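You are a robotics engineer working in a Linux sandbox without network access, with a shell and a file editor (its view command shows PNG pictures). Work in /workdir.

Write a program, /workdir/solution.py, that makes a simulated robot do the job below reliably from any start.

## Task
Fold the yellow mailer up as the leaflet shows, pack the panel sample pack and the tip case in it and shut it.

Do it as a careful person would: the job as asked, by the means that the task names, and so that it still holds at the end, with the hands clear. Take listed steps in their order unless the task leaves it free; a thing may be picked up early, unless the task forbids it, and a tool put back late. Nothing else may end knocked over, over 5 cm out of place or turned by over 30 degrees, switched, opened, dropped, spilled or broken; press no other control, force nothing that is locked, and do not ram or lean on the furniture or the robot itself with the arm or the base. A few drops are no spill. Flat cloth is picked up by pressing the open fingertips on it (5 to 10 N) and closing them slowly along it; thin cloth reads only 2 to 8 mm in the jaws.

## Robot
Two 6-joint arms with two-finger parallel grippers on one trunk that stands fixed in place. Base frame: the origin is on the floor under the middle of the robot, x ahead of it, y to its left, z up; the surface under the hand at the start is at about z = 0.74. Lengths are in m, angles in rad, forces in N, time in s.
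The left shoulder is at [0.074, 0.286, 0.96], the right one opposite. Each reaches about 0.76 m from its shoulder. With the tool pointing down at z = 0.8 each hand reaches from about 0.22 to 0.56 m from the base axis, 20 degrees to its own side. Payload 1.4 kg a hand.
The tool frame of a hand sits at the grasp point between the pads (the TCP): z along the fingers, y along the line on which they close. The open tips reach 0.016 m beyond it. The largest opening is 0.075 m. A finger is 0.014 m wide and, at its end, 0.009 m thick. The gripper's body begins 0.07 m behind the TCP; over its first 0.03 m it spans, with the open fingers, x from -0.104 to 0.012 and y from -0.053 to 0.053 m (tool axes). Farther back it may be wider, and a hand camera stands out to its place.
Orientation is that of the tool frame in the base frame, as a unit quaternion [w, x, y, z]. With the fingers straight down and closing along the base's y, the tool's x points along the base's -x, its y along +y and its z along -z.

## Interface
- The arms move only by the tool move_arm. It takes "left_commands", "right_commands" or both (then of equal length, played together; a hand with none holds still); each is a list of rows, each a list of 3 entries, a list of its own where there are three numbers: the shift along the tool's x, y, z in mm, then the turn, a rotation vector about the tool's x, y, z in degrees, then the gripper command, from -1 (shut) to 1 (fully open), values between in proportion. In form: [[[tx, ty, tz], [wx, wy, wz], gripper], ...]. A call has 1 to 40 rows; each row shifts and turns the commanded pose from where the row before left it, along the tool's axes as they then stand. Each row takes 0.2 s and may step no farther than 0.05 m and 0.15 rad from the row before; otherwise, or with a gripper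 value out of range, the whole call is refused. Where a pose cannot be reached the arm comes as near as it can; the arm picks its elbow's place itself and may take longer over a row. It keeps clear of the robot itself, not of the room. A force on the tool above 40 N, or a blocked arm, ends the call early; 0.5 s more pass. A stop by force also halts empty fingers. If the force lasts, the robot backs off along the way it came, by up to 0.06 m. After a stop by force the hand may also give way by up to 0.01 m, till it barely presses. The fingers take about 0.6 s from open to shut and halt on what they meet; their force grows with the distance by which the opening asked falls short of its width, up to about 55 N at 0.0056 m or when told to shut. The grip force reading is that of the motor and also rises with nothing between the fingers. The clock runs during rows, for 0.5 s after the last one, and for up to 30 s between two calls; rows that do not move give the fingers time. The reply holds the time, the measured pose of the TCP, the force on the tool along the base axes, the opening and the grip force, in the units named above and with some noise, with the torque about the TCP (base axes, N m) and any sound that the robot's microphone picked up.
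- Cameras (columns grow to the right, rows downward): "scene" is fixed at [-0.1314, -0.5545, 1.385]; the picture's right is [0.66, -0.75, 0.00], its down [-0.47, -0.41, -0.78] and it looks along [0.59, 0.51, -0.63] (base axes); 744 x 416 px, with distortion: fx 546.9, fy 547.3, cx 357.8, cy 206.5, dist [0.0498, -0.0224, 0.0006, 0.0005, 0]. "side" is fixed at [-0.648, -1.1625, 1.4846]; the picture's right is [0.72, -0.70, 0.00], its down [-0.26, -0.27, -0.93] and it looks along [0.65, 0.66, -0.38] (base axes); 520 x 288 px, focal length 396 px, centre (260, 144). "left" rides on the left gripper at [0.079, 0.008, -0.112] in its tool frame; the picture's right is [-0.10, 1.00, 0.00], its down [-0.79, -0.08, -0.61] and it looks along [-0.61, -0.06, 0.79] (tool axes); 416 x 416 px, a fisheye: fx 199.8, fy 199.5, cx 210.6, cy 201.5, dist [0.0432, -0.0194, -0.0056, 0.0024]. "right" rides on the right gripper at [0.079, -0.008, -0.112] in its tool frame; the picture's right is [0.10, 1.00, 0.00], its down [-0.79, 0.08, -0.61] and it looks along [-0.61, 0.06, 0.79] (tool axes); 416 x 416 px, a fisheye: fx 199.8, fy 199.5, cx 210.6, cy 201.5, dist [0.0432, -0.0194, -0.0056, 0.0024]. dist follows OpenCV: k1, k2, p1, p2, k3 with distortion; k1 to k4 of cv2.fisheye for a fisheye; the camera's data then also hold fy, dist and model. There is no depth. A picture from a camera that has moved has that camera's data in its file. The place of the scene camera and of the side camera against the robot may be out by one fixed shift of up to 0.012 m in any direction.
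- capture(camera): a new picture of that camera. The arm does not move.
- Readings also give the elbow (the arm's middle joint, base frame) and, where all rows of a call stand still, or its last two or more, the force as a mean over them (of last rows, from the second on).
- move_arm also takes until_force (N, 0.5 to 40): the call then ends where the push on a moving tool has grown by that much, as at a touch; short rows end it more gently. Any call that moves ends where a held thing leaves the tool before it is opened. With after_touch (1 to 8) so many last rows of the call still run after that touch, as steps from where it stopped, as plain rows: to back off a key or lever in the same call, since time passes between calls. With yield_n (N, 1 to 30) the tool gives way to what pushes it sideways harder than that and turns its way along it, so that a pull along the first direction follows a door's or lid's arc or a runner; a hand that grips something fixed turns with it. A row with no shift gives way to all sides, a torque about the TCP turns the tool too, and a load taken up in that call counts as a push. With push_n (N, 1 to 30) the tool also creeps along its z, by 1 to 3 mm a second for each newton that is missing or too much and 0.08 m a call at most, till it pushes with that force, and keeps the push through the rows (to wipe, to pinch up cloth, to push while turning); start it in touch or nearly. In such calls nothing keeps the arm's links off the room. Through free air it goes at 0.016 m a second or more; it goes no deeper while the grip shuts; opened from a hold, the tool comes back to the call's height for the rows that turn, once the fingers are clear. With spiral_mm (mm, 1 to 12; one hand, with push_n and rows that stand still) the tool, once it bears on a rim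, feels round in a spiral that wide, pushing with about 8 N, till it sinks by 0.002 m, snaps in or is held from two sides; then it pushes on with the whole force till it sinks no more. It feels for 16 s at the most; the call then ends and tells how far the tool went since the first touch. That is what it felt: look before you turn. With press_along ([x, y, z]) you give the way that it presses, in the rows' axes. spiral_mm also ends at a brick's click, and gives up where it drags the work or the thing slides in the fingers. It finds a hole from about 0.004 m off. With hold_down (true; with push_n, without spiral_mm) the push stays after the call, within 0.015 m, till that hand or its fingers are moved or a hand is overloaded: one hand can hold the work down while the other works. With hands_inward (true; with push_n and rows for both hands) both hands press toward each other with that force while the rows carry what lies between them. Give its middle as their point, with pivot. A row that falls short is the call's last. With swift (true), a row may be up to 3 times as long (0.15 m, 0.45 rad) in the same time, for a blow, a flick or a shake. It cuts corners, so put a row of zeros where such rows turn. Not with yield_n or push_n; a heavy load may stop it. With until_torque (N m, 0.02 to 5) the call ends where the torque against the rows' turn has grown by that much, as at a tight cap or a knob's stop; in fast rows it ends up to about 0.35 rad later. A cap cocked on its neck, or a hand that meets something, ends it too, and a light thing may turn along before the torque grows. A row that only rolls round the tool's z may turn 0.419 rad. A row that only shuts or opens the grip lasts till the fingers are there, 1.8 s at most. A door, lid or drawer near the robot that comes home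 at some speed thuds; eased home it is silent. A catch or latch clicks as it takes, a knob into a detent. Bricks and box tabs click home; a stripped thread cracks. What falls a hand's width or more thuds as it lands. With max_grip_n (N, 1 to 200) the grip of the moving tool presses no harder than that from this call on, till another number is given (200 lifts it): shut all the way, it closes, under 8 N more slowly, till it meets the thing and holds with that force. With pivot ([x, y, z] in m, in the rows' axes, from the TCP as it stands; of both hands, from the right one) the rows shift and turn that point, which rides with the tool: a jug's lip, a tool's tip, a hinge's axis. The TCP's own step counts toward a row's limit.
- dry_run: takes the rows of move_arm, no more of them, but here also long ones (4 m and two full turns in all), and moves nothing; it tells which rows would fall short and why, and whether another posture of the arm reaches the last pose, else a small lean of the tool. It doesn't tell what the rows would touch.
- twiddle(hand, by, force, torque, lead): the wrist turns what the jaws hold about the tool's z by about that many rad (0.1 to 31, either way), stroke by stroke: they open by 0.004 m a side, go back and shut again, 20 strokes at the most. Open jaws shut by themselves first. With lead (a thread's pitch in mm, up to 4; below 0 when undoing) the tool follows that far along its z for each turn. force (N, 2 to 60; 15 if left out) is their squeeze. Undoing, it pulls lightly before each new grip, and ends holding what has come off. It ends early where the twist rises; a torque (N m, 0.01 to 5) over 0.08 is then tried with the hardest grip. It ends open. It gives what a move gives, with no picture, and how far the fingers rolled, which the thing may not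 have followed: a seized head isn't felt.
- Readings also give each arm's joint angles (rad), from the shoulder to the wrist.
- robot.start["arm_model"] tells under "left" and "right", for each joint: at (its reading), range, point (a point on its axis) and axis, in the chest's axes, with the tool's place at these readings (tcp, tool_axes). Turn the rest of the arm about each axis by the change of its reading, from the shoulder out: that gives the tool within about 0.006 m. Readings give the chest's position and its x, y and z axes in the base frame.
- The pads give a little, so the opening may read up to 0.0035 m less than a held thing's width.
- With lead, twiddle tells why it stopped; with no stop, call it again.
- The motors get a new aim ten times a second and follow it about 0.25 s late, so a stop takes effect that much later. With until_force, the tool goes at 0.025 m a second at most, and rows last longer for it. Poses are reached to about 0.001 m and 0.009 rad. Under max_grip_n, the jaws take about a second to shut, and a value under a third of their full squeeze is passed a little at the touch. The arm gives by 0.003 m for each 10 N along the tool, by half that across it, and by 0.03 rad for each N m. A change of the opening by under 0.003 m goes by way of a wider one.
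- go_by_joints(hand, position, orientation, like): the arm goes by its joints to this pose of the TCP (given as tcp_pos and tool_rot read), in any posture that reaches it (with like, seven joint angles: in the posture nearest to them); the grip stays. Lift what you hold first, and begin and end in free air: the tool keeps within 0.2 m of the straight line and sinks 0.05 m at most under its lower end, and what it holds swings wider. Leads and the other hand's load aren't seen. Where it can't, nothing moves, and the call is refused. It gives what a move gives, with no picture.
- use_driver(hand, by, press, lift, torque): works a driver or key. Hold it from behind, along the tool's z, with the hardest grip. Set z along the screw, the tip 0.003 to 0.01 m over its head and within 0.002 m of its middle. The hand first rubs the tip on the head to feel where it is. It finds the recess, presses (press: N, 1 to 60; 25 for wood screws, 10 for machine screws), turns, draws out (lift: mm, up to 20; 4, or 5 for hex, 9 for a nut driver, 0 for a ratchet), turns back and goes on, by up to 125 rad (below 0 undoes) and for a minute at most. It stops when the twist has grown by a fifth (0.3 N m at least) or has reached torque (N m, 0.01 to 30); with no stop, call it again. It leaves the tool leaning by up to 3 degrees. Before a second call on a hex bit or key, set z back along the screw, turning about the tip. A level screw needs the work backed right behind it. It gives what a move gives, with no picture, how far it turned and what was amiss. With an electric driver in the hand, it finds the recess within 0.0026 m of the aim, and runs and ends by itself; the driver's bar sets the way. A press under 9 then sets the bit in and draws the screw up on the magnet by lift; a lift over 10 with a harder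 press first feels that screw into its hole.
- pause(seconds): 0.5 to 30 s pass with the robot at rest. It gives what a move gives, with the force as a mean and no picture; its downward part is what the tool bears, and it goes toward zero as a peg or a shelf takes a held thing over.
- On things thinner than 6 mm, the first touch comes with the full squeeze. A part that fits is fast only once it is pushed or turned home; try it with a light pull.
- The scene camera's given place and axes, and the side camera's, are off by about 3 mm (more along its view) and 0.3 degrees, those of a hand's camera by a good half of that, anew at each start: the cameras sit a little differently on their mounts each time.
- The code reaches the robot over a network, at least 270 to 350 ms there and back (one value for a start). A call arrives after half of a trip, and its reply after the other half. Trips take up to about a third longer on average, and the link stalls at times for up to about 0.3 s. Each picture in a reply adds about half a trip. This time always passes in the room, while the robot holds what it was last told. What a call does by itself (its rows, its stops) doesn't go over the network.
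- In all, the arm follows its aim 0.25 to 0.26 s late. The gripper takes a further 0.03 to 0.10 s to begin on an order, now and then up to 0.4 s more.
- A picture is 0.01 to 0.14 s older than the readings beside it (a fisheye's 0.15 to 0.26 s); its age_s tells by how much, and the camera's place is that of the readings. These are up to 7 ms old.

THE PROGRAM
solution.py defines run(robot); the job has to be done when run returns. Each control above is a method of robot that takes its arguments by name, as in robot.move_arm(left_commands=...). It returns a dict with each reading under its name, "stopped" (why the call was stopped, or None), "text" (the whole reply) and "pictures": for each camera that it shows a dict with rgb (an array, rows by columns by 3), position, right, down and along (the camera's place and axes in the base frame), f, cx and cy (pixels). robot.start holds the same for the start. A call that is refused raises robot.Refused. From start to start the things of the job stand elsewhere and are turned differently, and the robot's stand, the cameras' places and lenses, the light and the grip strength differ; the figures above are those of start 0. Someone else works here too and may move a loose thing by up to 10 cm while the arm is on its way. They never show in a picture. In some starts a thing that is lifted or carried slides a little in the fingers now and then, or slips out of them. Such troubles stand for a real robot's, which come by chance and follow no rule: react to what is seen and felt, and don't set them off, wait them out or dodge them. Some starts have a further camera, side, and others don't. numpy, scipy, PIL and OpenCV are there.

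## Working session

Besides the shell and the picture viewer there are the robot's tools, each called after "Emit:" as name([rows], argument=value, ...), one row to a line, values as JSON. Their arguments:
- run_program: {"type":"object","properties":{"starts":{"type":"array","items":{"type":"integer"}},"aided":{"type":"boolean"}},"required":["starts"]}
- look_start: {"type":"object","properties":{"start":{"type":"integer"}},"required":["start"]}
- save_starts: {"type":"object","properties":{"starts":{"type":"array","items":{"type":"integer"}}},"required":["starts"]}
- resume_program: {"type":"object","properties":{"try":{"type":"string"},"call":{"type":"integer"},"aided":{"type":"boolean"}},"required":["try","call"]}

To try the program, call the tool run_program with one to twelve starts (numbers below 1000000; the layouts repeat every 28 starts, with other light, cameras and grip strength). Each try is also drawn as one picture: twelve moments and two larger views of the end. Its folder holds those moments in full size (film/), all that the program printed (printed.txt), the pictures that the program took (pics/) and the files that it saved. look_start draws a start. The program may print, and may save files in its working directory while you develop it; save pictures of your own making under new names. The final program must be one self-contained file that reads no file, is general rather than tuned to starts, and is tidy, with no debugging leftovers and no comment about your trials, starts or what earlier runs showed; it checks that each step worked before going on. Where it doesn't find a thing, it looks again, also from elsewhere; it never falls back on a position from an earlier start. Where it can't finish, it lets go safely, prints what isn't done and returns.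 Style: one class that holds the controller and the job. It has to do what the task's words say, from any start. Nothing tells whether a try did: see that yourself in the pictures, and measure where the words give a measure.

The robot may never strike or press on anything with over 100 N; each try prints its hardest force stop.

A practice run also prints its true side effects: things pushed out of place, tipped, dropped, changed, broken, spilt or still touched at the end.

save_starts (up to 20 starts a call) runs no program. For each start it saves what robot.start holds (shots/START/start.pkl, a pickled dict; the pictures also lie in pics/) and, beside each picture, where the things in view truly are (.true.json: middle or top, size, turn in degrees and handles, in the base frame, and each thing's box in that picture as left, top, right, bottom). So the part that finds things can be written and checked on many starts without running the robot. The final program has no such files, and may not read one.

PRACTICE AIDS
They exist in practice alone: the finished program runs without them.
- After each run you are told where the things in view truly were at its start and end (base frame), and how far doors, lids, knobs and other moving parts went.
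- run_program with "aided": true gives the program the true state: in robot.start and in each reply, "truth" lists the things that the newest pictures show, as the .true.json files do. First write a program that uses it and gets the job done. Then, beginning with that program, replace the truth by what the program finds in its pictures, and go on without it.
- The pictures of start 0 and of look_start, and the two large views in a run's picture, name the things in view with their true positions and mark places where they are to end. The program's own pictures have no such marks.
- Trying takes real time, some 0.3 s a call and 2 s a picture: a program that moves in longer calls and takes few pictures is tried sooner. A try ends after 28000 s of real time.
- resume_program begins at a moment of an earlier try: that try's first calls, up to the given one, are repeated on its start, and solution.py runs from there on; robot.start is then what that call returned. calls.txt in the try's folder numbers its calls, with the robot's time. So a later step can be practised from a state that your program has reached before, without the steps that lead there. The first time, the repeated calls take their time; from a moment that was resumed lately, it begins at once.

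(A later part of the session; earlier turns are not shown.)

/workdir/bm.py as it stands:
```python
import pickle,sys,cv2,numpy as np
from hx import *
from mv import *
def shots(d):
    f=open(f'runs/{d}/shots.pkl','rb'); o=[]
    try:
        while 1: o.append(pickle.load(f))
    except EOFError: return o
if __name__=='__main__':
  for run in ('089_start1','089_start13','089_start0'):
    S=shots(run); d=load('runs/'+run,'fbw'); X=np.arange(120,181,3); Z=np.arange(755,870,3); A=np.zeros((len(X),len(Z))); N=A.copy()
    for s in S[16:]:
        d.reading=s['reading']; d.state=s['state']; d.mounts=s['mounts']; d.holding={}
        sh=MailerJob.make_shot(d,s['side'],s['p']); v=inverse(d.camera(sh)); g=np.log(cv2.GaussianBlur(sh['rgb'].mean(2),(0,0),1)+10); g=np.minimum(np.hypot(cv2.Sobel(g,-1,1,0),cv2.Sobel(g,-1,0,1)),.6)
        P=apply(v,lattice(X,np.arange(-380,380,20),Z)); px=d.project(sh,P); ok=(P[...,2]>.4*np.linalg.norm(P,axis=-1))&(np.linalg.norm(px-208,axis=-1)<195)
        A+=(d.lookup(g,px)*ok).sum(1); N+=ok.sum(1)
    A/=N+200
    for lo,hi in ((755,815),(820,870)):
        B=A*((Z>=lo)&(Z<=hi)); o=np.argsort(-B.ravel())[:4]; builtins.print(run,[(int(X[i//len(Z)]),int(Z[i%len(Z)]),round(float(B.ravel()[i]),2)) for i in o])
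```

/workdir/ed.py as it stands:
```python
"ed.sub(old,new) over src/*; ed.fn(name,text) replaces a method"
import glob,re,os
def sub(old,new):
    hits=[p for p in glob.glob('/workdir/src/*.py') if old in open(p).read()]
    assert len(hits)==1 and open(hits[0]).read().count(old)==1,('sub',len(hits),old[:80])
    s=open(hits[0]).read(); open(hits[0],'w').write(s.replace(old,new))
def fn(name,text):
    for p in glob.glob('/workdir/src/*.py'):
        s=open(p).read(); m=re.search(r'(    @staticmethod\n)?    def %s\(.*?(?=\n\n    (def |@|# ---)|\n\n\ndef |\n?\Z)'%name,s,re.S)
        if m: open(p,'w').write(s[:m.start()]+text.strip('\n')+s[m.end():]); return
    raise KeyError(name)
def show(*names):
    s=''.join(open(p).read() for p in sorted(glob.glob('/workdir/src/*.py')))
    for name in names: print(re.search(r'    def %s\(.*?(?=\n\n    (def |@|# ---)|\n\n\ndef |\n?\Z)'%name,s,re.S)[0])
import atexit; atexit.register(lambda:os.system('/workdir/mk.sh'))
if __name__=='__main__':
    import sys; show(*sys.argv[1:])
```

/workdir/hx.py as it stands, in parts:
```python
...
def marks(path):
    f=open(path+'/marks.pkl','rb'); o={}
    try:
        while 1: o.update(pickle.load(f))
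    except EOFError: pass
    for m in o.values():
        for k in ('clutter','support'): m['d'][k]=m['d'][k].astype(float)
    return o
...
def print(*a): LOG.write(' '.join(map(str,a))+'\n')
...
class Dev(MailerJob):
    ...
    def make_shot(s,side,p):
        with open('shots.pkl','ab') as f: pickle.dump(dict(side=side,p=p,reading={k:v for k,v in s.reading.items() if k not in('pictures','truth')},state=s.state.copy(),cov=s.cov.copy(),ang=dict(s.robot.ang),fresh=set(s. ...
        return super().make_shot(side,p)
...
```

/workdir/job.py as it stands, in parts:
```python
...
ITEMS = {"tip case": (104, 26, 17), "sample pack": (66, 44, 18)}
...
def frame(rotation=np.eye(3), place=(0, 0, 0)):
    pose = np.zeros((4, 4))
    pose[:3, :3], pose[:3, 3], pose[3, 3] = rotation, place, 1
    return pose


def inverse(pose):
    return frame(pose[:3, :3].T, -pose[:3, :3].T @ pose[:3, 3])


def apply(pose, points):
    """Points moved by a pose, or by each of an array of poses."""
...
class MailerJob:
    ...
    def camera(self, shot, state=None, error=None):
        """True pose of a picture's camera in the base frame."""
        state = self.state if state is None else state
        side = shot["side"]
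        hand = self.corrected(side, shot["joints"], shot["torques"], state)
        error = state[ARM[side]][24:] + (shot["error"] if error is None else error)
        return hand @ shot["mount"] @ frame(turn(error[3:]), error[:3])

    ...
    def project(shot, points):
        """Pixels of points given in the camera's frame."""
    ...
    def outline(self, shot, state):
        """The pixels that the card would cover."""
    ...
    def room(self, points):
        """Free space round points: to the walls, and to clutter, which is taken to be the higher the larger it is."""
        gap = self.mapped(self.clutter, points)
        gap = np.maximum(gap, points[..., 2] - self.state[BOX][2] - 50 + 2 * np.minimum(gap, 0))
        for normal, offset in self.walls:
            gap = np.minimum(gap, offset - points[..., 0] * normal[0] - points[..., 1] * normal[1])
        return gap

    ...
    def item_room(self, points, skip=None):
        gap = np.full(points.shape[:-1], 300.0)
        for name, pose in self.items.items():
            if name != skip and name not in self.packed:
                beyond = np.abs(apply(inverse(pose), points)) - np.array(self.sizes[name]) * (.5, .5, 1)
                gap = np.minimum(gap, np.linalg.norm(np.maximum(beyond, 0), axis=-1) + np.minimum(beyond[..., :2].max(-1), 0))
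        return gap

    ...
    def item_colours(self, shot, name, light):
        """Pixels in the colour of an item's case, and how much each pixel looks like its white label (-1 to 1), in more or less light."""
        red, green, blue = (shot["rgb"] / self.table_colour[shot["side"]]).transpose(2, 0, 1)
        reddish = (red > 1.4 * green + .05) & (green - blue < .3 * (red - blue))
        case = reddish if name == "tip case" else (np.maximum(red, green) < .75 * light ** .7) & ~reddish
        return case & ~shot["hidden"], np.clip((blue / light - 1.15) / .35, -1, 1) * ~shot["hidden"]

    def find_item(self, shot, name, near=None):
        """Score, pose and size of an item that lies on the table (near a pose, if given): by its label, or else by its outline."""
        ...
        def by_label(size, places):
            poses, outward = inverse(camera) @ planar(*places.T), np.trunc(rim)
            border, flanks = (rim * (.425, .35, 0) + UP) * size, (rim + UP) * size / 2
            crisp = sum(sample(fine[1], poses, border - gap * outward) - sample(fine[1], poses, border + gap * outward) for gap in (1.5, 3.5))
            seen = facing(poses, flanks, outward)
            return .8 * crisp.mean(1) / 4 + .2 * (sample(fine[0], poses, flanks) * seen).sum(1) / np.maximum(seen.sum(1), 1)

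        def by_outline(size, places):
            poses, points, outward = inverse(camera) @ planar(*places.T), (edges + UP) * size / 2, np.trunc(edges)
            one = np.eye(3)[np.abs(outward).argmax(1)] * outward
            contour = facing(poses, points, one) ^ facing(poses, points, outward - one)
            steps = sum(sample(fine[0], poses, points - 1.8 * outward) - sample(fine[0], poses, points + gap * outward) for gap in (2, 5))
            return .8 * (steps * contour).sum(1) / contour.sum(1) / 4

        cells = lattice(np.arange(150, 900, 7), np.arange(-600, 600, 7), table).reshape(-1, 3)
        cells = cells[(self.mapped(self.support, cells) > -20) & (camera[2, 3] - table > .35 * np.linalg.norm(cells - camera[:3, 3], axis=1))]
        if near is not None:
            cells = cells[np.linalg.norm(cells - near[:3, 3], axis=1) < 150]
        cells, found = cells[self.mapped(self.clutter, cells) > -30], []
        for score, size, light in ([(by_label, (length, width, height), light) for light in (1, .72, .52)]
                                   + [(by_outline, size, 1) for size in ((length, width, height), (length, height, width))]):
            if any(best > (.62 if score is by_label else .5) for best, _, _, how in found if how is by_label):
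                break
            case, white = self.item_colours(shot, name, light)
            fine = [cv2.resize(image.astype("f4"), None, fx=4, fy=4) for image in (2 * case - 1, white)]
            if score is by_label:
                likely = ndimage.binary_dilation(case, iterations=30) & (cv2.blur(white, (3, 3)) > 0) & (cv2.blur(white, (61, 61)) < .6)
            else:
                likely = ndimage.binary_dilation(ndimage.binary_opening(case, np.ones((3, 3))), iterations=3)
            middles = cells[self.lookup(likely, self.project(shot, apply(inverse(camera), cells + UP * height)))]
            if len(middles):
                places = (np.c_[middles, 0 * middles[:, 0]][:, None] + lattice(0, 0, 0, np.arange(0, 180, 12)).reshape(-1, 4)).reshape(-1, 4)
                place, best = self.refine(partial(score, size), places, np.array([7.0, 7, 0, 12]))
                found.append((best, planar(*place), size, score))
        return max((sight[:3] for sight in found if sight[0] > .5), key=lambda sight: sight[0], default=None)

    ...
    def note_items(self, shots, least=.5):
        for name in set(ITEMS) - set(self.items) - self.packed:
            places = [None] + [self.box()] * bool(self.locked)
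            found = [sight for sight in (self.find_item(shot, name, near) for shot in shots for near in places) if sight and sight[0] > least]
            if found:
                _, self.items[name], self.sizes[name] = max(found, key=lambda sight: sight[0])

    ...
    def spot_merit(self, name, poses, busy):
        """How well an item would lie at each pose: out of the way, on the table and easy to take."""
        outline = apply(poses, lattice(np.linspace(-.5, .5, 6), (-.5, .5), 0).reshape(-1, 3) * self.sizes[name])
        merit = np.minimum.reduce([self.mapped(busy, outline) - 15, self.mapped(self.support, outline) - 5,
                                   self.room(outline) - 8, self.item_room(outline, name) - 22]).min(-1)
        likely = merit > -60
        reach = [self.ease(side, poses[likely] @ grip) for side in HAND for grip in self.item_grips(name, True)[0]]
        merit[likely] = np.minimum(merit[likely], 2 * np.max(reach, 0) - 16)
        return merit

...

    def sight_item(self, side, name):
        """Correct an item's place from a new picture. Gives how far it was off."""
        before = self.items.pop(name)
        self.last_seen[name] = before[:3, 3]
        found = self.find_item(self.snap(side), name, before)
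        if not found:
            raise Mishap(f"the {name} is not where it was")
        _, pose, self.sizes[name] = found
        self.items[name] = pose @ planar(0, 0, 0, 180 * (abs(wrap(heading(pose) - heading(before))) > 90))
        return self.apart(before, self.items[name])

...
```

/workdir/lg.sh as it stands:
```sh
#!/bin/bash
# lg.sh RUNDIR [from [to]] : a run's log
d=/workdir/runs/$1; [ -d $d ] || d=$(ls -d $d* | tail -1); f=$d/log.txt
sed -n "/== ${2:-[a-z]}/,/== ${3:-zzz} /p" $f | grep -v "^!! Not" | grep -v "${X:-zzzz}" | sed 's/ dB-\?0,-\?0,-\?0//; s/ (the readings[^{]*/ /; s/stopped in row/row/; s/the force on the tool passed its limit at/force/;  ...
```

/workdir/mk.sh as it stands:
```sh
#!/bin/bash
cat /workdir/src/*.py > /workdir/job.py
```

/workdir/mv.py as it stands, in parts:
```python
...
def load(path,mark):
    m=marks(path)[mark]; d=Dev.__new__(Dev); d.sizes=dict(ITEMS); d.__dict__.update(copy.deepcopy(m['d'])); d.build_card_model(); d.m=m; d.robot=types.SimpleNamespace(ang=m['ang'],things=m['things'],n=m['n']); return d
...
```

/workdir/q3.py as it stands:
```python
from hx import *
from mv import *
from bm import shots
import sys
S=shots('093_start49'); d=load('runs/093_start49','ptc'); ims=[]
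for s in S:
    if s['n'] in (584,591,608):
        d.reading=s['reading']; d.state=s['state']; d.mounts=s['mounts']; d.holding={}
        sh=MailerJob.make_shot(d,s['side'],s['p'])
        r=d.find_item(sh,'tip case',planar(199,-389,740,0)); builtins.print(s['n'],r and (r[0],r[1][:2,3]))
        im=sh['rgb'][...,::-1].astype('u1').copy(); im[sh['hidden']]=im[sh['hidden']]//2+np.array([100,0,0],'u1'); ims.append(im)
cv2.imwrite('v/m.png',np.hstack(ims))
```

View /workdir/v/m.png

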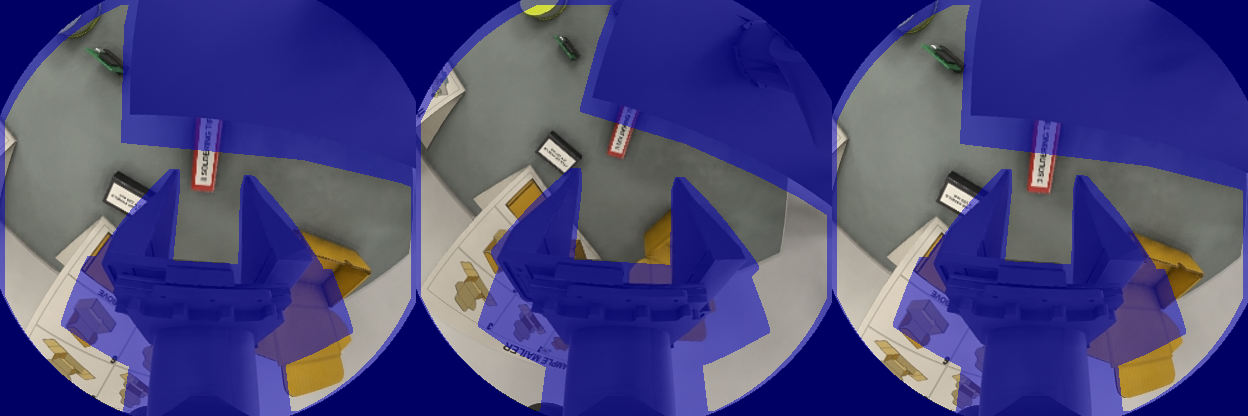

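```bash
cd /workdir && cat > e_.py <<'E'
from ed import *
sub('''            seen = facing(poses, flanks, outward)
            return .8 * crisp.mean(1) / 4 + .2 * (sample(fine[0], poses, flanks) * seen).sum(1) / np.maximum(seen.sum(1), 1)
''','''            masked = sample(fine[2], poses, border) * (near is not None)
            seen = facing(poses, flanks, outward) * (1 - masked)
            return (.2 * (crisp * (1 - masked)).mean(1) / (1 - .65 * masked.mean(1))
                    + .2 * (sample(fine[0], poses, flanks) * seen).sum(1) / np.maximum(seen.sum(1), 1))
''')
sub("for image in (2 * case - 1, white)]","for image in (2 * case - 1, white, shot[\"hidden\"])]")
sub('''(cv2.blur(white, (61, 61)) < .6)
''','''(cv2.blur(white, (61, 61)) < .6)
                likely |= ndimage.binary_dilation(likely, iterations=10) & shot["hidden"] & (near is not None)
''')
sub('''self.room(outline) - 8, self.item_room(outline, name) - 22]).min(-1)''','''self.room(outline) - 8, self.item_room(outline, name) - 22, (outline[..., 0] - BEAM) / 2]).min(-1)''')
sub('''            places = [None] + [self.box()] * bool(self.locked)
''','''            places = [None] + [self.box()] * bool(self.locked) + [frame(place=self.last_seen[name]) for name in {name} & set(self.last_seen)]
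''')
E
python3 e_.py; python3 q3.py; ls *.py | tr '\n' ' '
```

```text
584 (np.float32(0.705948), array([ 197.2, -386.1]))
591 (np.float32(0.70145696), array([ 197.9, -390.2]))
608 (np.float32(0.7484839), array([ 197.5, -388.7]))
bm.py cal1.py cal2.py cal3.py cal4.py cam.py chk.py d1.py d2.py d3.py d4.py d5.py d6.py d7.py design.py dev.py dg.py e1.py e_.py ed.py final.py flat.py g3.py geo.py guard.py guard2.py hand.py handv.py hx.py job.py lay.py lib0.py m1.py m2.py m3.py m4.py m5.py m6.py mask1.py mock.py mont.py mv.py ov.py pe.py pe2.py q.py q2.py q3.py r1.py r2.py r3.py solution.py sv.py t1.py t2.py t3.py t4.py t5.py t6.py t7.py tmpl.py tmpl2.py 
```

```bash
cd /workdir && cat > q4.py <<'E'
from hx import *
from mv import *
from bm import shots
import sys
rng=np.random.default_rng(0); n=0; bad=[]; good=[]
for run in sys.argv[1:]:
  S=shots(run); d=load('runs/'+run,'fbw')
  for s in S[18::3]:
    d.reading=s['reading']; d.state=s['state']; d.mounts=s['mounts']; d.holding={}
    sh=MailerJob.make_shot(d,s['side'],s['p']); c=d.camera(sh); near=frame(place=(*(c[:2,3]+rng.normal(0,90,2)),740))
    for name in ITEMS:
        t=[v for k,v in s['things'].items() if k[-4:]==name[-4:]][0]; r=d.find_item(sh,name,near); n+=1
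        if r:
            e=np.linalg.norm(r[1][:2,3]+s['gauge'][:2]-np.array(t['centre'][:2])*1000)
            (bad if e>14 else good).append((run[9:],s['n'],name[:3],round(float(r[0]),2),round(e)))
builtins.print(n,len(good),bad)
E
(timeout 500 python3 q4.py 093_start49 093_start48 093_start55 &  timeout 500 python3 q4.py 093_start30 093_start51 093_start54; wait)
```

```text
242 20 [('30', 96, 'sam', 0.54, 210), ('30', 130, 'sam', 0.59, 263), ('30', 159, 'sam', 0.65, 252), ('30', 177, 'sam', 0.64, 18), ('30', 245, 'sam', 0.59, 469), ('30', 357, 'sam', 0.54, 313), ('51', 42, 'sam', 0.61, 448), ('51', 125, 'sam', 0.55, 427), ('51', 178, 'sam', 0.61, 482), ('51', 199, 'sam', 0.53, 471), ('51', 248, 'sam', 0.53, 450), ('51', 292, 'sam', 0.6, 126), ('51', 411, 'sam', 0.54, 420), ('51', 522, 'sam', 0.6, 320), ('51', 615, 'sam', 0.53, 129), ('54', 184, 'sam', 0.65, 462), ('54', 191, 'sam', 0.55, 299), ('54', 252, 'sam', 0.5, 312), ('54', 260, 'sam', 0.61, 236), ('54', 373, 'sam', 0.56, 546)]
238 19 [('49', 384, 'sam', 0.54, 406), ('49', 414, 'sam', 0.55, 430), ('49', 615, 'sam', 0.51, 112), ('49', 696, 'sam', 0.55, 496), ('48', 260, 'sam', 0.51, 358), ('48', 268, 'sam', 0.5, 157), ('48', 309, 'sam', 0.6, 24), ('48', 367, 'sam', 0.52, 19), ('48', 506, 'tip', 0.59, 33), ('48', 590, 'sam', 0.65, 94), ('55', 171, 'sam', 0.67, 216), ('55', 249, 'sam', 0.57, 326), ('55', 323, 'sam', 0.56, 415), ('55', 489, 'sam', 0.54, 191), ('55', 521, 'sam', 0.58, 344), ('55', 632, 'sam', 0.53, 152), ('55', 676, 'sam', 0.56, 229)]
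```

```bash
cd /workdir && cat > q4.py <<'E'
from hx import *
from mv import *
from bm import shots
import sys,os
rng=np.random.default_rng(0); n=0; bad=[]; good=[]; ims=[]
if os.environ.get('OLD'):
    ns={}; exec(''.join(open(f).read() for f in sorted(glob.glob('old/src_093/*.py'))),ns); MailerJob.find_item=ns['MailerJob'].find_item
for run in sys.argv[2:]:
  S=shots(run); d=load('runs/'+run,'fbw')
  for s in S[18::3]:
    d.reading=s['reading']; d.state=s['state']; d.mounts=s['mounts']; d.holding={}
    sh=MailerJob.make_shot(d,s['side'],s['p']); c=d.camera(sh); near=frame(place=(*(c[:2,3]+rng.normal(0,90,2)),740))
    for name in list(ITEMS)[1:]:
        t=[v for k,v in s['things'].items() if k[-4:]==name[-4:]][0]; r=d.find_item(sh,name,near); n+=1
        if r:
            e=np.linalg.norm(r[1][:2,3]+s['gauge'][:2]-np.array(t['centre'][:2])*1000)
            (bad if e>30 else good).append((round(float(r[0]),2)))
            if e>30:
                px=d.project(sh,apply(inverse(c)@r[1],np.array([(-.5,-.5,1),(.5,-.5,1),(.5,.5,1),(-.5,.5,1)])*r[2]))
                im=s['p']['rgb'][...,::-1].copy(); cv2.polylines(im,[px.round().astype('i4')],True,(0,0,255)); m=px.mean(0).astype(int).clip(60,356)
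                im=cv2.resize(im[m[1]-60:m[1]+60,m[0]-60:m[0]+60],(180,180)); cv2.putText(im,'%.2f'%r[0],(3,14),0,.5,(0,0,255)); ims.append(im)
builtins.print(n,sorted(good),sorted(bad))
while len(ims)%7: ims.append(ims[0]*0)
if ims: cv2.imwrite(f'v/{sys.argv[1]}.png',np.vstack([np.hstack(ims[i:i+7]) for i in range(0,len(ims),7)]))
E
(OLD=1 timeout 500 python3 q4.py a 093_start55 093_start51 093_start54 | sed 's/^/old /' &  timeout 500 python3 q4.py m 093_start55 093_start51 093_start54; wait)
```

```text
old 116 [0.63, 0.77, 0.93, 0.93, 0.97, 0.98, 0.98] [0.5, 0.5, 0.5, 0.5, 0.53, 0.53, 0.53, 0.55, 0.55, 0.56, 0.58, 0.6, 0.6, 0.6, 0.61, 0.61, 0.62, 0.67]
116 [0.51, 0.77, 0.89, 0.93, 0.93, 0.97, 0.98, 0.98] [0.5, 0.5, 0.5, 0.53, 0.53, 0.53, 0.53, 0.55, 0.55, 0.56, 0.57, 0.58, 0.6, 0.61, 0.61, 0.62, 0.67]
```

View /workdir/v/m.png

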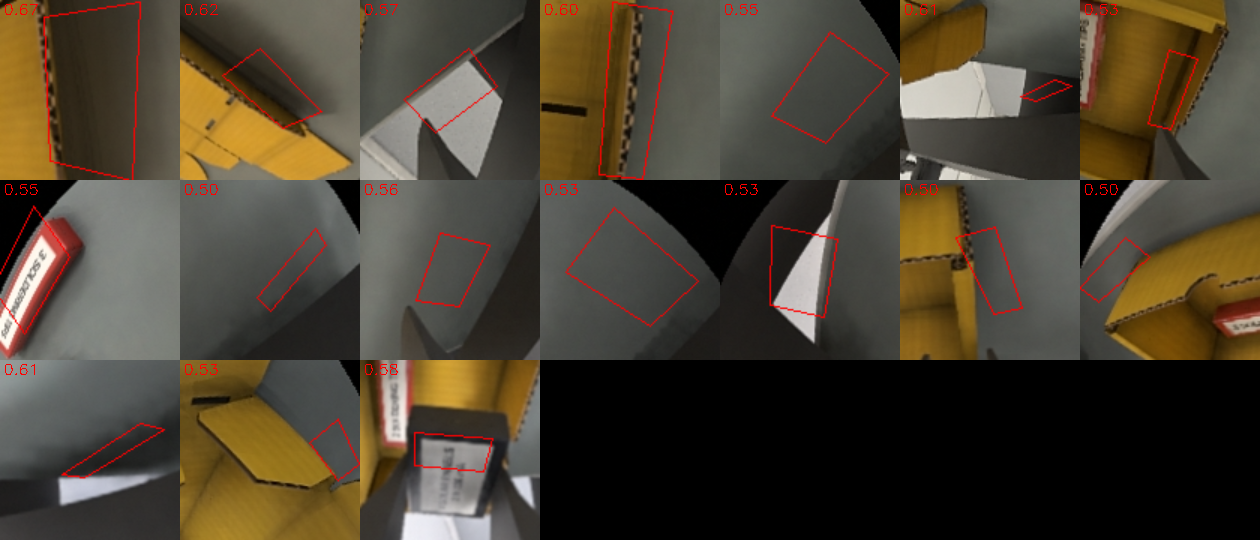

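```bash
cd /workdir && cat > e_.py <<'E'
from ed import *
sub('''        case = reddish if name == "tip case" else (np.maximum(red, green) < .75 * light ** .7) & ~reddish
        return case & ~shot["hidden"], np.clip((blue / light - 1.15) / .35, -1, 1) * ~shot["hidden"]
''','''        black = (np.maximum(red, green) < .75 * light ** .7) & (red < 1.4 * blue + .05)
        case, tint = (reddish, 2.0 * reddish) if name == "tip case" else (black, -5 * np.log(np.maximum(red, green) + .05))
        return case & ~shot["hidden"], np.clip((blue / light - 1.15) / .35, -1, 1) * ~shot["hidden"], tint
''')
sub('''        """Pixels in the colour of an item's case, and how much each pixel looks like its white label (-1 to 1), in more or less light."""''',
'''        """In more or less light: pixels of an item's case, likeness to its white label (-1 to 1), and a tint that rises by 2 into the case."""''')
sub('''            steps = sum(sample(fine[0], poses, points - 1.8 * outward) - sample(fine[0], poses, points + gap * outward) for gap in (2, 5))
            return .8 * (steps * contour).sum(1) / contour.sum(1) / 4
''','''            within = points - 1.8 * outward
            steps = sum(np.clip(sample(fine[3], poses, within) - sample(fine[3], poses, points + gap * outward), -2, 2) for gap in (2, 5))
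            return .2 * (steps * contour * (sample(fine[0], poses, within) > 0)).sum(1) / contour.sum(1)
''')
sub("case, white = self.item_colours","case, white, tint = self.item_colours")
sub('''white, shot["hidden"])]''','''white, shot["hidden"], tint)]''')
E
python3 e_.py; cat > q5.py <<'E'
from hx import *
from mv import *
from bm import shots
import sys,os,job
src=open('job.py').read()
def variant(src):
    ns={}; exec(src,ns); return ns['MailerJob']
old=''.join(open(f).read() for f in sorted(glob.glob('old/src_093/*.py')))
V={'new':variant(src),'newO':variant(src.replace('for light in (1, .72, .52)','for light in ()').replace('sight[0] > .5)','sight[0] > .2)')),'old':variant(old),'oldO':variant(old.replace('for light in (1, .72, .52)','for light in ()').replace('sight[0] > .5)','sight[0] > .2)'))}
R={}
for run in sys.argv[1:]:
  S=shots(run); d=load('runs/'+run,'fbw')
  for s in S:
    if s['by'][-1]!='sight_item': continue
    d.reading=s['reading']; d.state=s['state']; d.mounts=s['mounts']; d.holding={}
    sh=MailerJob.make_shot(d,s['side'],s['p']); name=[n for n in ITEMS if n not in s['items']][0]
    t=np.array([v for k,v in s['things'].items() if k[-4:]==name[-4:]][0]['centre'][:2])*1000-s['gauge'][:2]
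    for k,C in V.items():
        d.item_colours=types.MethodType(C.item_colours,d); r=C.find_item(d,sh,name,frame(place=(*t,740)))
        R.setdefault((name[:3],k),[]).append('%.0f'%(100*r[0])+('' if np.linalg.norm(r[1][:2,3]-t)<12 else '!') if r else '-')
for k in sorted(R): builtins.print(k,' '.join(R[k]))
E
(timeout 500 python3 q5.py 093_start55 093_start51 093_start54 093_start30 093_start48 &  timeout 500 python3 q4.py m 093_start55 093_start51 093_start54; wait)
```

```text
('sam', 'new') 99 99 97 95 98 66 96 96 96 97 95 94 98 77 85 80 69 96 68 99 90 99 85 88 85 98 82 98 96 100 59 78 76
('sam', 'newO') 38 43! 46! 50! 40 23! 35 38! 48! 39! 41! 36! 36! 30! 35! 35! 54! 37! 31! 36! 40! 49 38! 37! 56! 47 33! 64 43! 46 29! 35! 32!
('sam', 'old') 99 99 97 95 98 95 96 96 96 97 95 94 98 97 85 80 69 96 96 99 99 99 85 88 85 98 98 98 96 100 - 71 91
('sam', 'oldO') 62! 44! 47! 46! 47! 55! 49! 52! 50! 45! 47! 40! 39! 58! 38! 35! 62! 56! 56! 39! 40! 49! 57! 51! 49! 48! 51! 47! 49! 48! 50! 52! 61!
('tip', 'new') 86 97 96 100 72 98 98 97 74 86 96 98 95 92 71 94 95 85 89 73 98 95 99 65
('tip', 'newO') 74 61 53 49 66 58 80 80 44 80 51 67 63 60 67 38 45 67 62 71 50 80 70 80
('tip', 'old') 86 97 96 100 72 98 98 97 74 86 96 98 95 92 71 84 95 80 71 73 98 95 99 65
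('tip', 'oldO') 75 41! 44! 43! 66 42! 80 80 43 43! 37! 41 43! 60 68 38! 40! 66 63 72 43! 57 54 38
116 [0.51, 0.7, 0.74, 0.77, 0.89, 0.98, 0.98] [0.53, 0.53, 0.57, 0.58, 0.59]
```

```bash
cd /workdir && cat > e_.py <<'E'
from ed import *
sub('''        black = (np.maximum(red, green) < .75 * light ** .7) & (red < 1.4 * blue + .05)
        case, tint = (reddish, 2.0 * reddish) if name == "tip case" else (black, -5 * np.log(np.maximum(red, green) + .05))
''','''        bright = np.maximum(red, green)
        case, tint = (bright < .75 * light ** .7) & ~reddish, -5 * np.log(bright + .05) * (red < 1.4 * blue + .1)
        if name == "tip case":
            case, tint = reddish, 2.0 * reddish
''')
E
python3 e_.py; python3 - <<'E'
s=open('q5.py').read()
s=s.replace("        d.item_colours=types","""        if k=='newO' and name[0]=='s' and 'P' in locals() and P is not None:
            q=lambda f:d.project(sh,apply(inverse(d.camera(sh))@P,np.array([(-f,-f,1),(f,-f,1),(f,f,1),(-f,f,1)])*ITEMS[name])).round().astype('i4')
            M=cv2.fillPoly(np.zeros(sh['hidden'].shape,'u1'),[q(.47)],1)>0; sh['rgb'][M]=np.percentile(sh['rgb'][M],15,axis=0)
        d.item_colours=types""").replace("        R.setdefault","        if k=='new': P=r and r[1]\n        R.setdefault").replace("'old':variant(old),","")
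open('q5.py','w').write(s)
E
(timeout 500 python3 q5.py 093_start55 093_start51 093_start54 093_start30 093_start48 | grep sam &  timeout 500 python3 q4.py m 093_start55 093_start51 093_start54; wait)
```

```text
('sam', 'new') 99 99 97 95 98 95 96 96 96 97 95 94 98 97 85 80 69 96 96 99 99 99 85 88 85 98 98 98 96 100 59 78 91
('sam', 'newO') 62 61 64 67 64 67 64 71 65 69 50 49 68 66 47 62 56! 67 67 70 74 78 59 35! 65 75 80 69 62 72 43 52 80
('sam', 'oldO') 62! 49! 43! 49! 50! 46! 51! 52! 58! 47! 53! 64 54 57! 59 69 62! 61 53! 56 61 42 59 51! 49! 44! 51! 50! 49! 50 44! 50! 51!
116 [0.51, 0.77, 0.89, 0.93, 0.93, 0.97, 0.98, 0.98] [0.53, 0.55, 0.57, 0.58]
```

```bash
cd /workdir && ls runs | grep -E "start(3|4|15|31|43)$" | tr '\n' ' '; ls runs/093_start43/film runs/093_start31/film | tr '\n' ' '; python3 - <<'E'
import cv2,glob,numpy as np
o=[]
for r,ks in (('093_start43',(0,4,11)),('093_start31',(0,5,11))):
    F=sorted(glob.glob(f'runs/{r}/film/*')); o.append(np.hstack([cv2.resize(cv2.imread(F[k]),(600,336)) for k in ks]))
cv2.imwrite('v/m.png',np.vstack(o))
E
W=200 ./lg.sh 093_start31 | head -60
```

```text
082_start3 084_start15 084_start4 085_start4 086_start3 086_start4 089_start3 089_start4 090_start15 090_start3 090_start4 091_start3 091_start4 092_start3 092_start4 093_start31 093_start43 runs/093_start31/film: 00_0s.png 01_40s.png 02_80s.png 03_121s.png 04_148s.png 05_178s.png 06_227s.png 07_276s.png 08_347s.png 09_404s.png 10_501s.png 11_573s.png  runs/093_start43/film: 00_0s.png 01_40s.png 02_62s.png 03_97s.png 04_119s.png 05_167s.png 06_202s.png 07_261s.png 08_307s.png 09_391s.png 10_459s.png 11_538s.png == fm call 0 t 0 w 3
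gauge [ 8.9  4.8 -1.5  0.9] box [ 351.1 -339.8  741.5 -141.9] {'sample pack': array([442. , -26.2]), 'tip case': array([625.3, -70.6])}
== rfw call 37 t 91 w 214
shut w57.0 g7 #47 -34,-114,-3 ln-1,-2 F-2,0,24 
roll w49.8 g10 #50 -36,-96,42 ln-2,44 F1,5,14 F=46
lifted w70.4 g0 #53 -38,-71,75 ln0,44 F-1,0,-3 F=22
== rfw2 call 54 t 139 w 248
shut w53.6 g6 #62 -34,-112,-2 ln-1,-2 F-2,0,16 
roll w46.6 g4 #65 -35,-93,38 ln-1,43 F-2,5,16 F=69
lifted w66.3 g0 #68 -38,-68,75 ln1,43 F0,0,-1 F=37
== fb call 69 t 165 w 275
  STOP#76 row 15 (right hand): the held thing left the tool {slide/grip_front [-60, -51, 23] bend1.74 own83 room177 arm416}
astride w3.3 g2 #76 -60,-51,23 ln0,-1 F1,-1,3 dB2,4,0 F=88
front w2.6 g24 #80 -61,-54,22 ln0,0 F1,-1,2 
placed w2.7 g24 #84 -61,-53,22 ln0,-3 F-2,2,2 dB1,5,-0 
strip 254 0.95 0.48 #89 F=51
== fbw call 89 t 208 w 323
astride w3.1 g2 #94 -61,-56,19 ln0,1 F2,-2,0 dB1,-3,-0 tilt3 F=88 B=2
front w2.5 g59 #98 -60,-56,19 ln0,0 F3,-1,1 dB2,-3,-0 tilt3 
   see#104 watch  fe-1/-8 
placed w3.3 g59 #104 -60,-56,20 ln-1,1 F2,-3,0 dB5,-4,-0 tilt3 fe-=-8
!! the mailer has caught on something.
   see#107 watch  fe-1/-7 
   see#110 achieve wrong0.02  fe-0/-7 
== fbw2 call 110 t 253 w 391
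nudged w0.0 g44 #118 -84,144,0 ln8,10 F-3,-8,5 dB29,28,3 F=51 B=-0 w-=-2
   see#121 bring wrong0.02  fe--1/-7 
astride w3.6 g1 #126 -51,-57,17 ln-8,0 F-2,0,0 dB-0,-4,0 tilt3 F=86 B=3 w-=1
front w2.5 g59 #130 -50,-57,19 ln-8,0 F1,-4,1 dB1,-4,0 tilt4 
placed w2.9 g59 #135 -49,-54,19 ln-9,1 F1,0,0 dB4,-1,-0 tilt5 
!! the mailer has caught on something.
== fbw3 call 141 t 332 w 492
astride w2.8 g2 #147 -62,-56,18 ln0,1 F0,-4,1 dB2,-3,0 tilt2 F=88 fe-=-4
front w2.5 g59 #151 -60,-54,19 ln-1,1 F-1,-3,0 dB1,-2,0 tilt3 
   see#156 watch  fe--4/-16 
placed w5.5 g60 #156 -60,-55,21 ln-2,0 F0,2,0 dB6,-2,-0 tilt4 F=86 fe-=-16
!! the mailer has caught on something.
== fbw4 call 162 t 380 w 548
nudged w0.1 g45 #170 -79,150,-1 ln7,8 F0,-6,3 dB38,36,4 F=51 fe-=-8 B=-0 w-=-2
astride w2.5 g59 #178 -50,-56,18 ln-8,1 F1,-4,2 dB0,-3,0 tilt4 F=87 B=3 w-=1
front w2.5 g32 #182 -50,-56,21 ln-8,1 F0,-3,1 dB0,-3,0 tilt5 
   see#187 watch wrong0.06 [(682, 0.146), (740, 0.062)] B-2/5 [-43.  26. -16.]
placed w5.2 g59 #187 -97,-77,20 ln-12,4 F8,-5,3 dB-29,-41,-16 tilt5 F=89 B=5
   see#190 watch wrong0.05  B-2/6 
placed w7.5 g59 #190 -54,-58,20 ln-11,2 F7,-4,3 dB2,-6,-3 tilt5 
!! the mailer has caught on something.
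== fbw5 call 196 t 477 w 682
nudged w0.0 g40 #204 -103,170,-2 ln10,7 F-3,-6,5 dB34,22,3 F=51 B=-0 w-=-2
astride w2.5 g58 #213 -50,-57,18 ln-8,1 F-2,-2,0 dB0,-3,-0 tilt2 F=89
front w2.5 g59 #217 -50,-56,20 ln-8,1 F-1,-1,0 dB0,-2,-0 tilt3 B=3
placed w2.7 g59 #222 -49,-54,20 ln-9,0 F1,0,1 dB3,-0,-1 tilt3 
!! the mailer has caught on something.
== end call 231 t 573 w 781 rss 252
```

View /workdir/v/m.png

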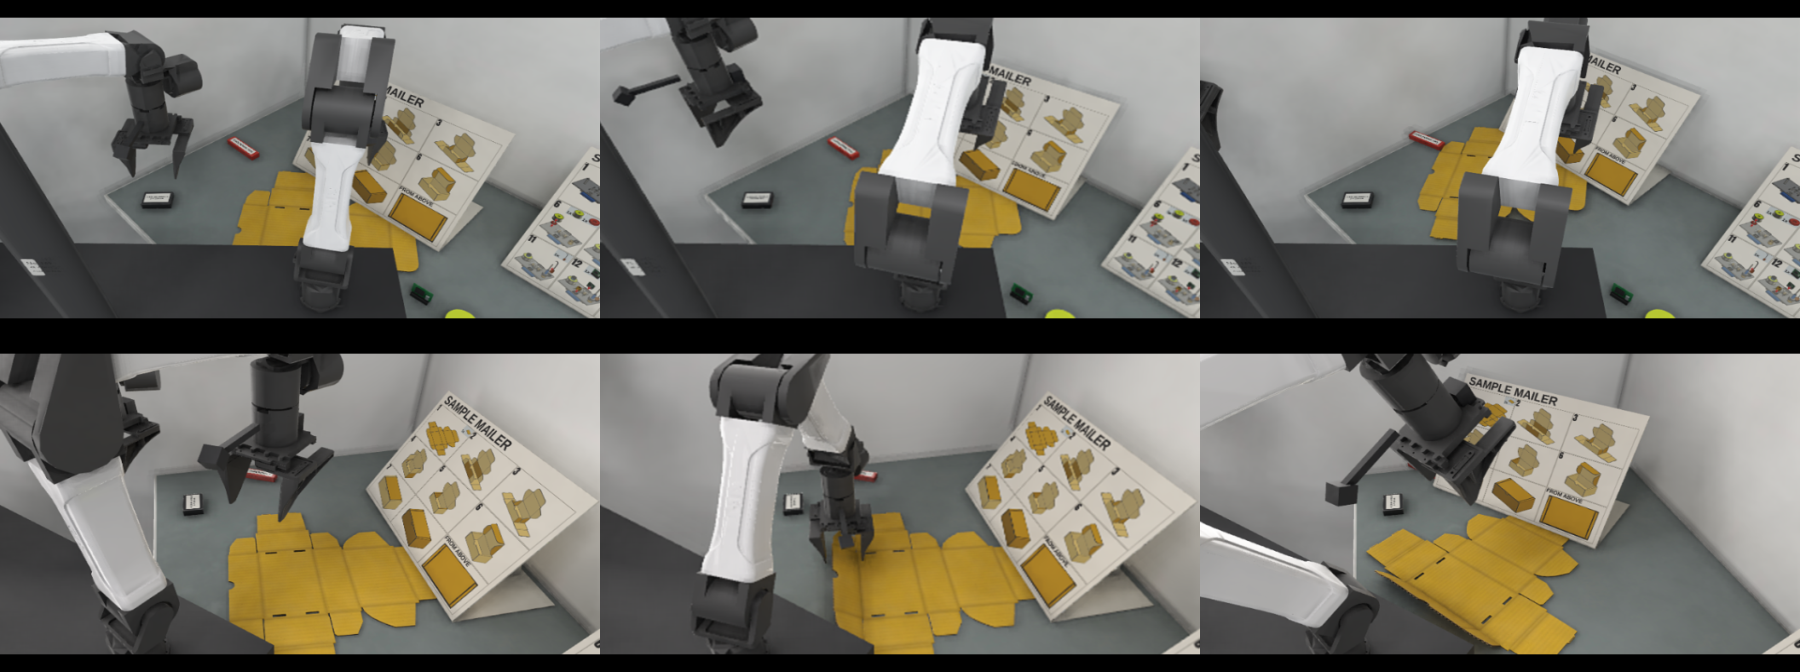

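```bash
cd /workdir && cat > q6.py <<'E'
from hx import *
import sys
for r in sys.argv[1:]:
  m=marks('runs/'+r); builtins.print(r)
  for k,v in m.items():
    t=v['things']; builtins.print(' ',k,[(np.round(np.array(t[n]['centre'])*1000).astype(int).tolist(),t[n]['yaw'],t[n]['tilt']) for n in ('leaflet','yellow mailer') if n in t])
builtins.print(t['leaflet'])
E
python3 q6.py 093_start31 093_start43 092_start4 090_start15; grep -h -o "side effects[^;]*" runs/09[0-3]_start{3,4,15,31,43}/printed.txt 2>/dev/null; cat runs/093_start31/printed.txt | head; python3 - <<'E'
import cv2,glob,numpy as np
o=[]
F=sorted(glob.glob('runs/093_start31/film/*'))
cv2.imwrite('v/m.png',np.vstack([np.hstack([cv2.resize(cv2.imread(F[k]),(600,336)) for k in ks]) for ks in ((6,7,8),(9,10,11))]))
E
```

```text
093_start31
  fm [([360, -335, 742], -141.0, 1)]
  rfw [([360, -335, 742], -141.0, 1)]
  rfw2 [([360, -335, 742], -141.0, 1)]
  fb [([359, -334, 742], -141.0, 1)]
  fbw [([617, -507, 873], -135.0, 0), ([337, -309, 742], -141.0, 1)]
  fbw2 [([617, -507, 873], -135.0, 0), ([303, -280, 742], -101.0, 1)]
  fbw3 [([670, -274, 873], -92.0, 0), ([316, -299, 742], -99.0, 1)]
  fbw4 [([670, -274, 873], -92.0, 0), ([302, -285, 742], -99.0, 1)]
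  fbw5 [([669, -268, 873], -89.0, 0), ([305, -280, 742], -101.0, 1)]
  end [([662, -283, 873], -92.0, 0), ([317, -302, 742], -98.0, 1)]
093_start43
  fm [([449, -468, 873], -133.0, 0), ([277, -243, 743], 175.0, 1)]
  fm2 [([499, -485, 873], -133.0, 0), ([365, -265, 744], 178.0, 2)]
  fm3 [([499, -485, 873], -133.0, 0), ([403, -246, 746], 172.0, 4)]
  fm4 [([499, -485, 873], -133.0, 0), ([442, -233, 746], 169.0, 4)]
  fm5 [([567, -507, 877], -135.0, 3), ([456, -218, 746], 169.0, 4)]
  end [([579, -494, 877], -135.0, 3), ([468, -206, 746], 169.0, 3)]
092_start4
  fm [([410, -2, 744], -107.0, 1)]
  rfw [([410, -2, 744], -107.0, 1)]
  rfw2 [([410, -3, 744], -107.0, 1)]
  rfw3 [([410, -3, 744], -107.0, 1)]
  rfw4 [([410, -3, 743], -107.0, 1)]
  rfw5 [([410, -4, 743], -106.0, 1)]
  fb [([410, -4, 744], -106.0, 1)]
  end [([451, 111, 744], -107.0, 1)]
090_start15
  fm [([448, -468, 873], -133.0, 0), ([276, -243, 743], 175.0, 1)]
  fm2 [([486, -478, 873], -135.0, 0), ([367, -266, 744], 178.0, 2)]
  fm3 [([486, -478, 873], -135.0, 0), ([386, -249, 747], 174.0, 4)]
  fm4 [([542, -513, 877], -131.0, 3), ([440, -234, 746], 169.0, 3)]
  fm5 [([564, -509, 877], -135.0, 3), ([453, -221, 746], 169.0, 4)]
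  end [([576, -497, 877], -135.0, 3), ([464, -210, 746], 169.0, 3)]
{'name': 'leaflet', 'centre': [0.576, -0.497, 0.877], 'size': [0.42, 0.193, 0.265], 'yaw': -135.0, 'tilt': 3, 'foot_top_z': [0.74, 1.014]}
While folding the back wall: the mailer has caught on something.
While folding the back wall: the mailer has caught on something.
While folding the back wall: the mailer has caught on something.
While folding the back wall: the mailer has caught on something.
While folding the back wall: the mailer has caught on something.
Not done: folding the back wall, folding the front wall, folding the left back ear, foldin
 fm:1 rfw:2 fb:1 fbw:5
```

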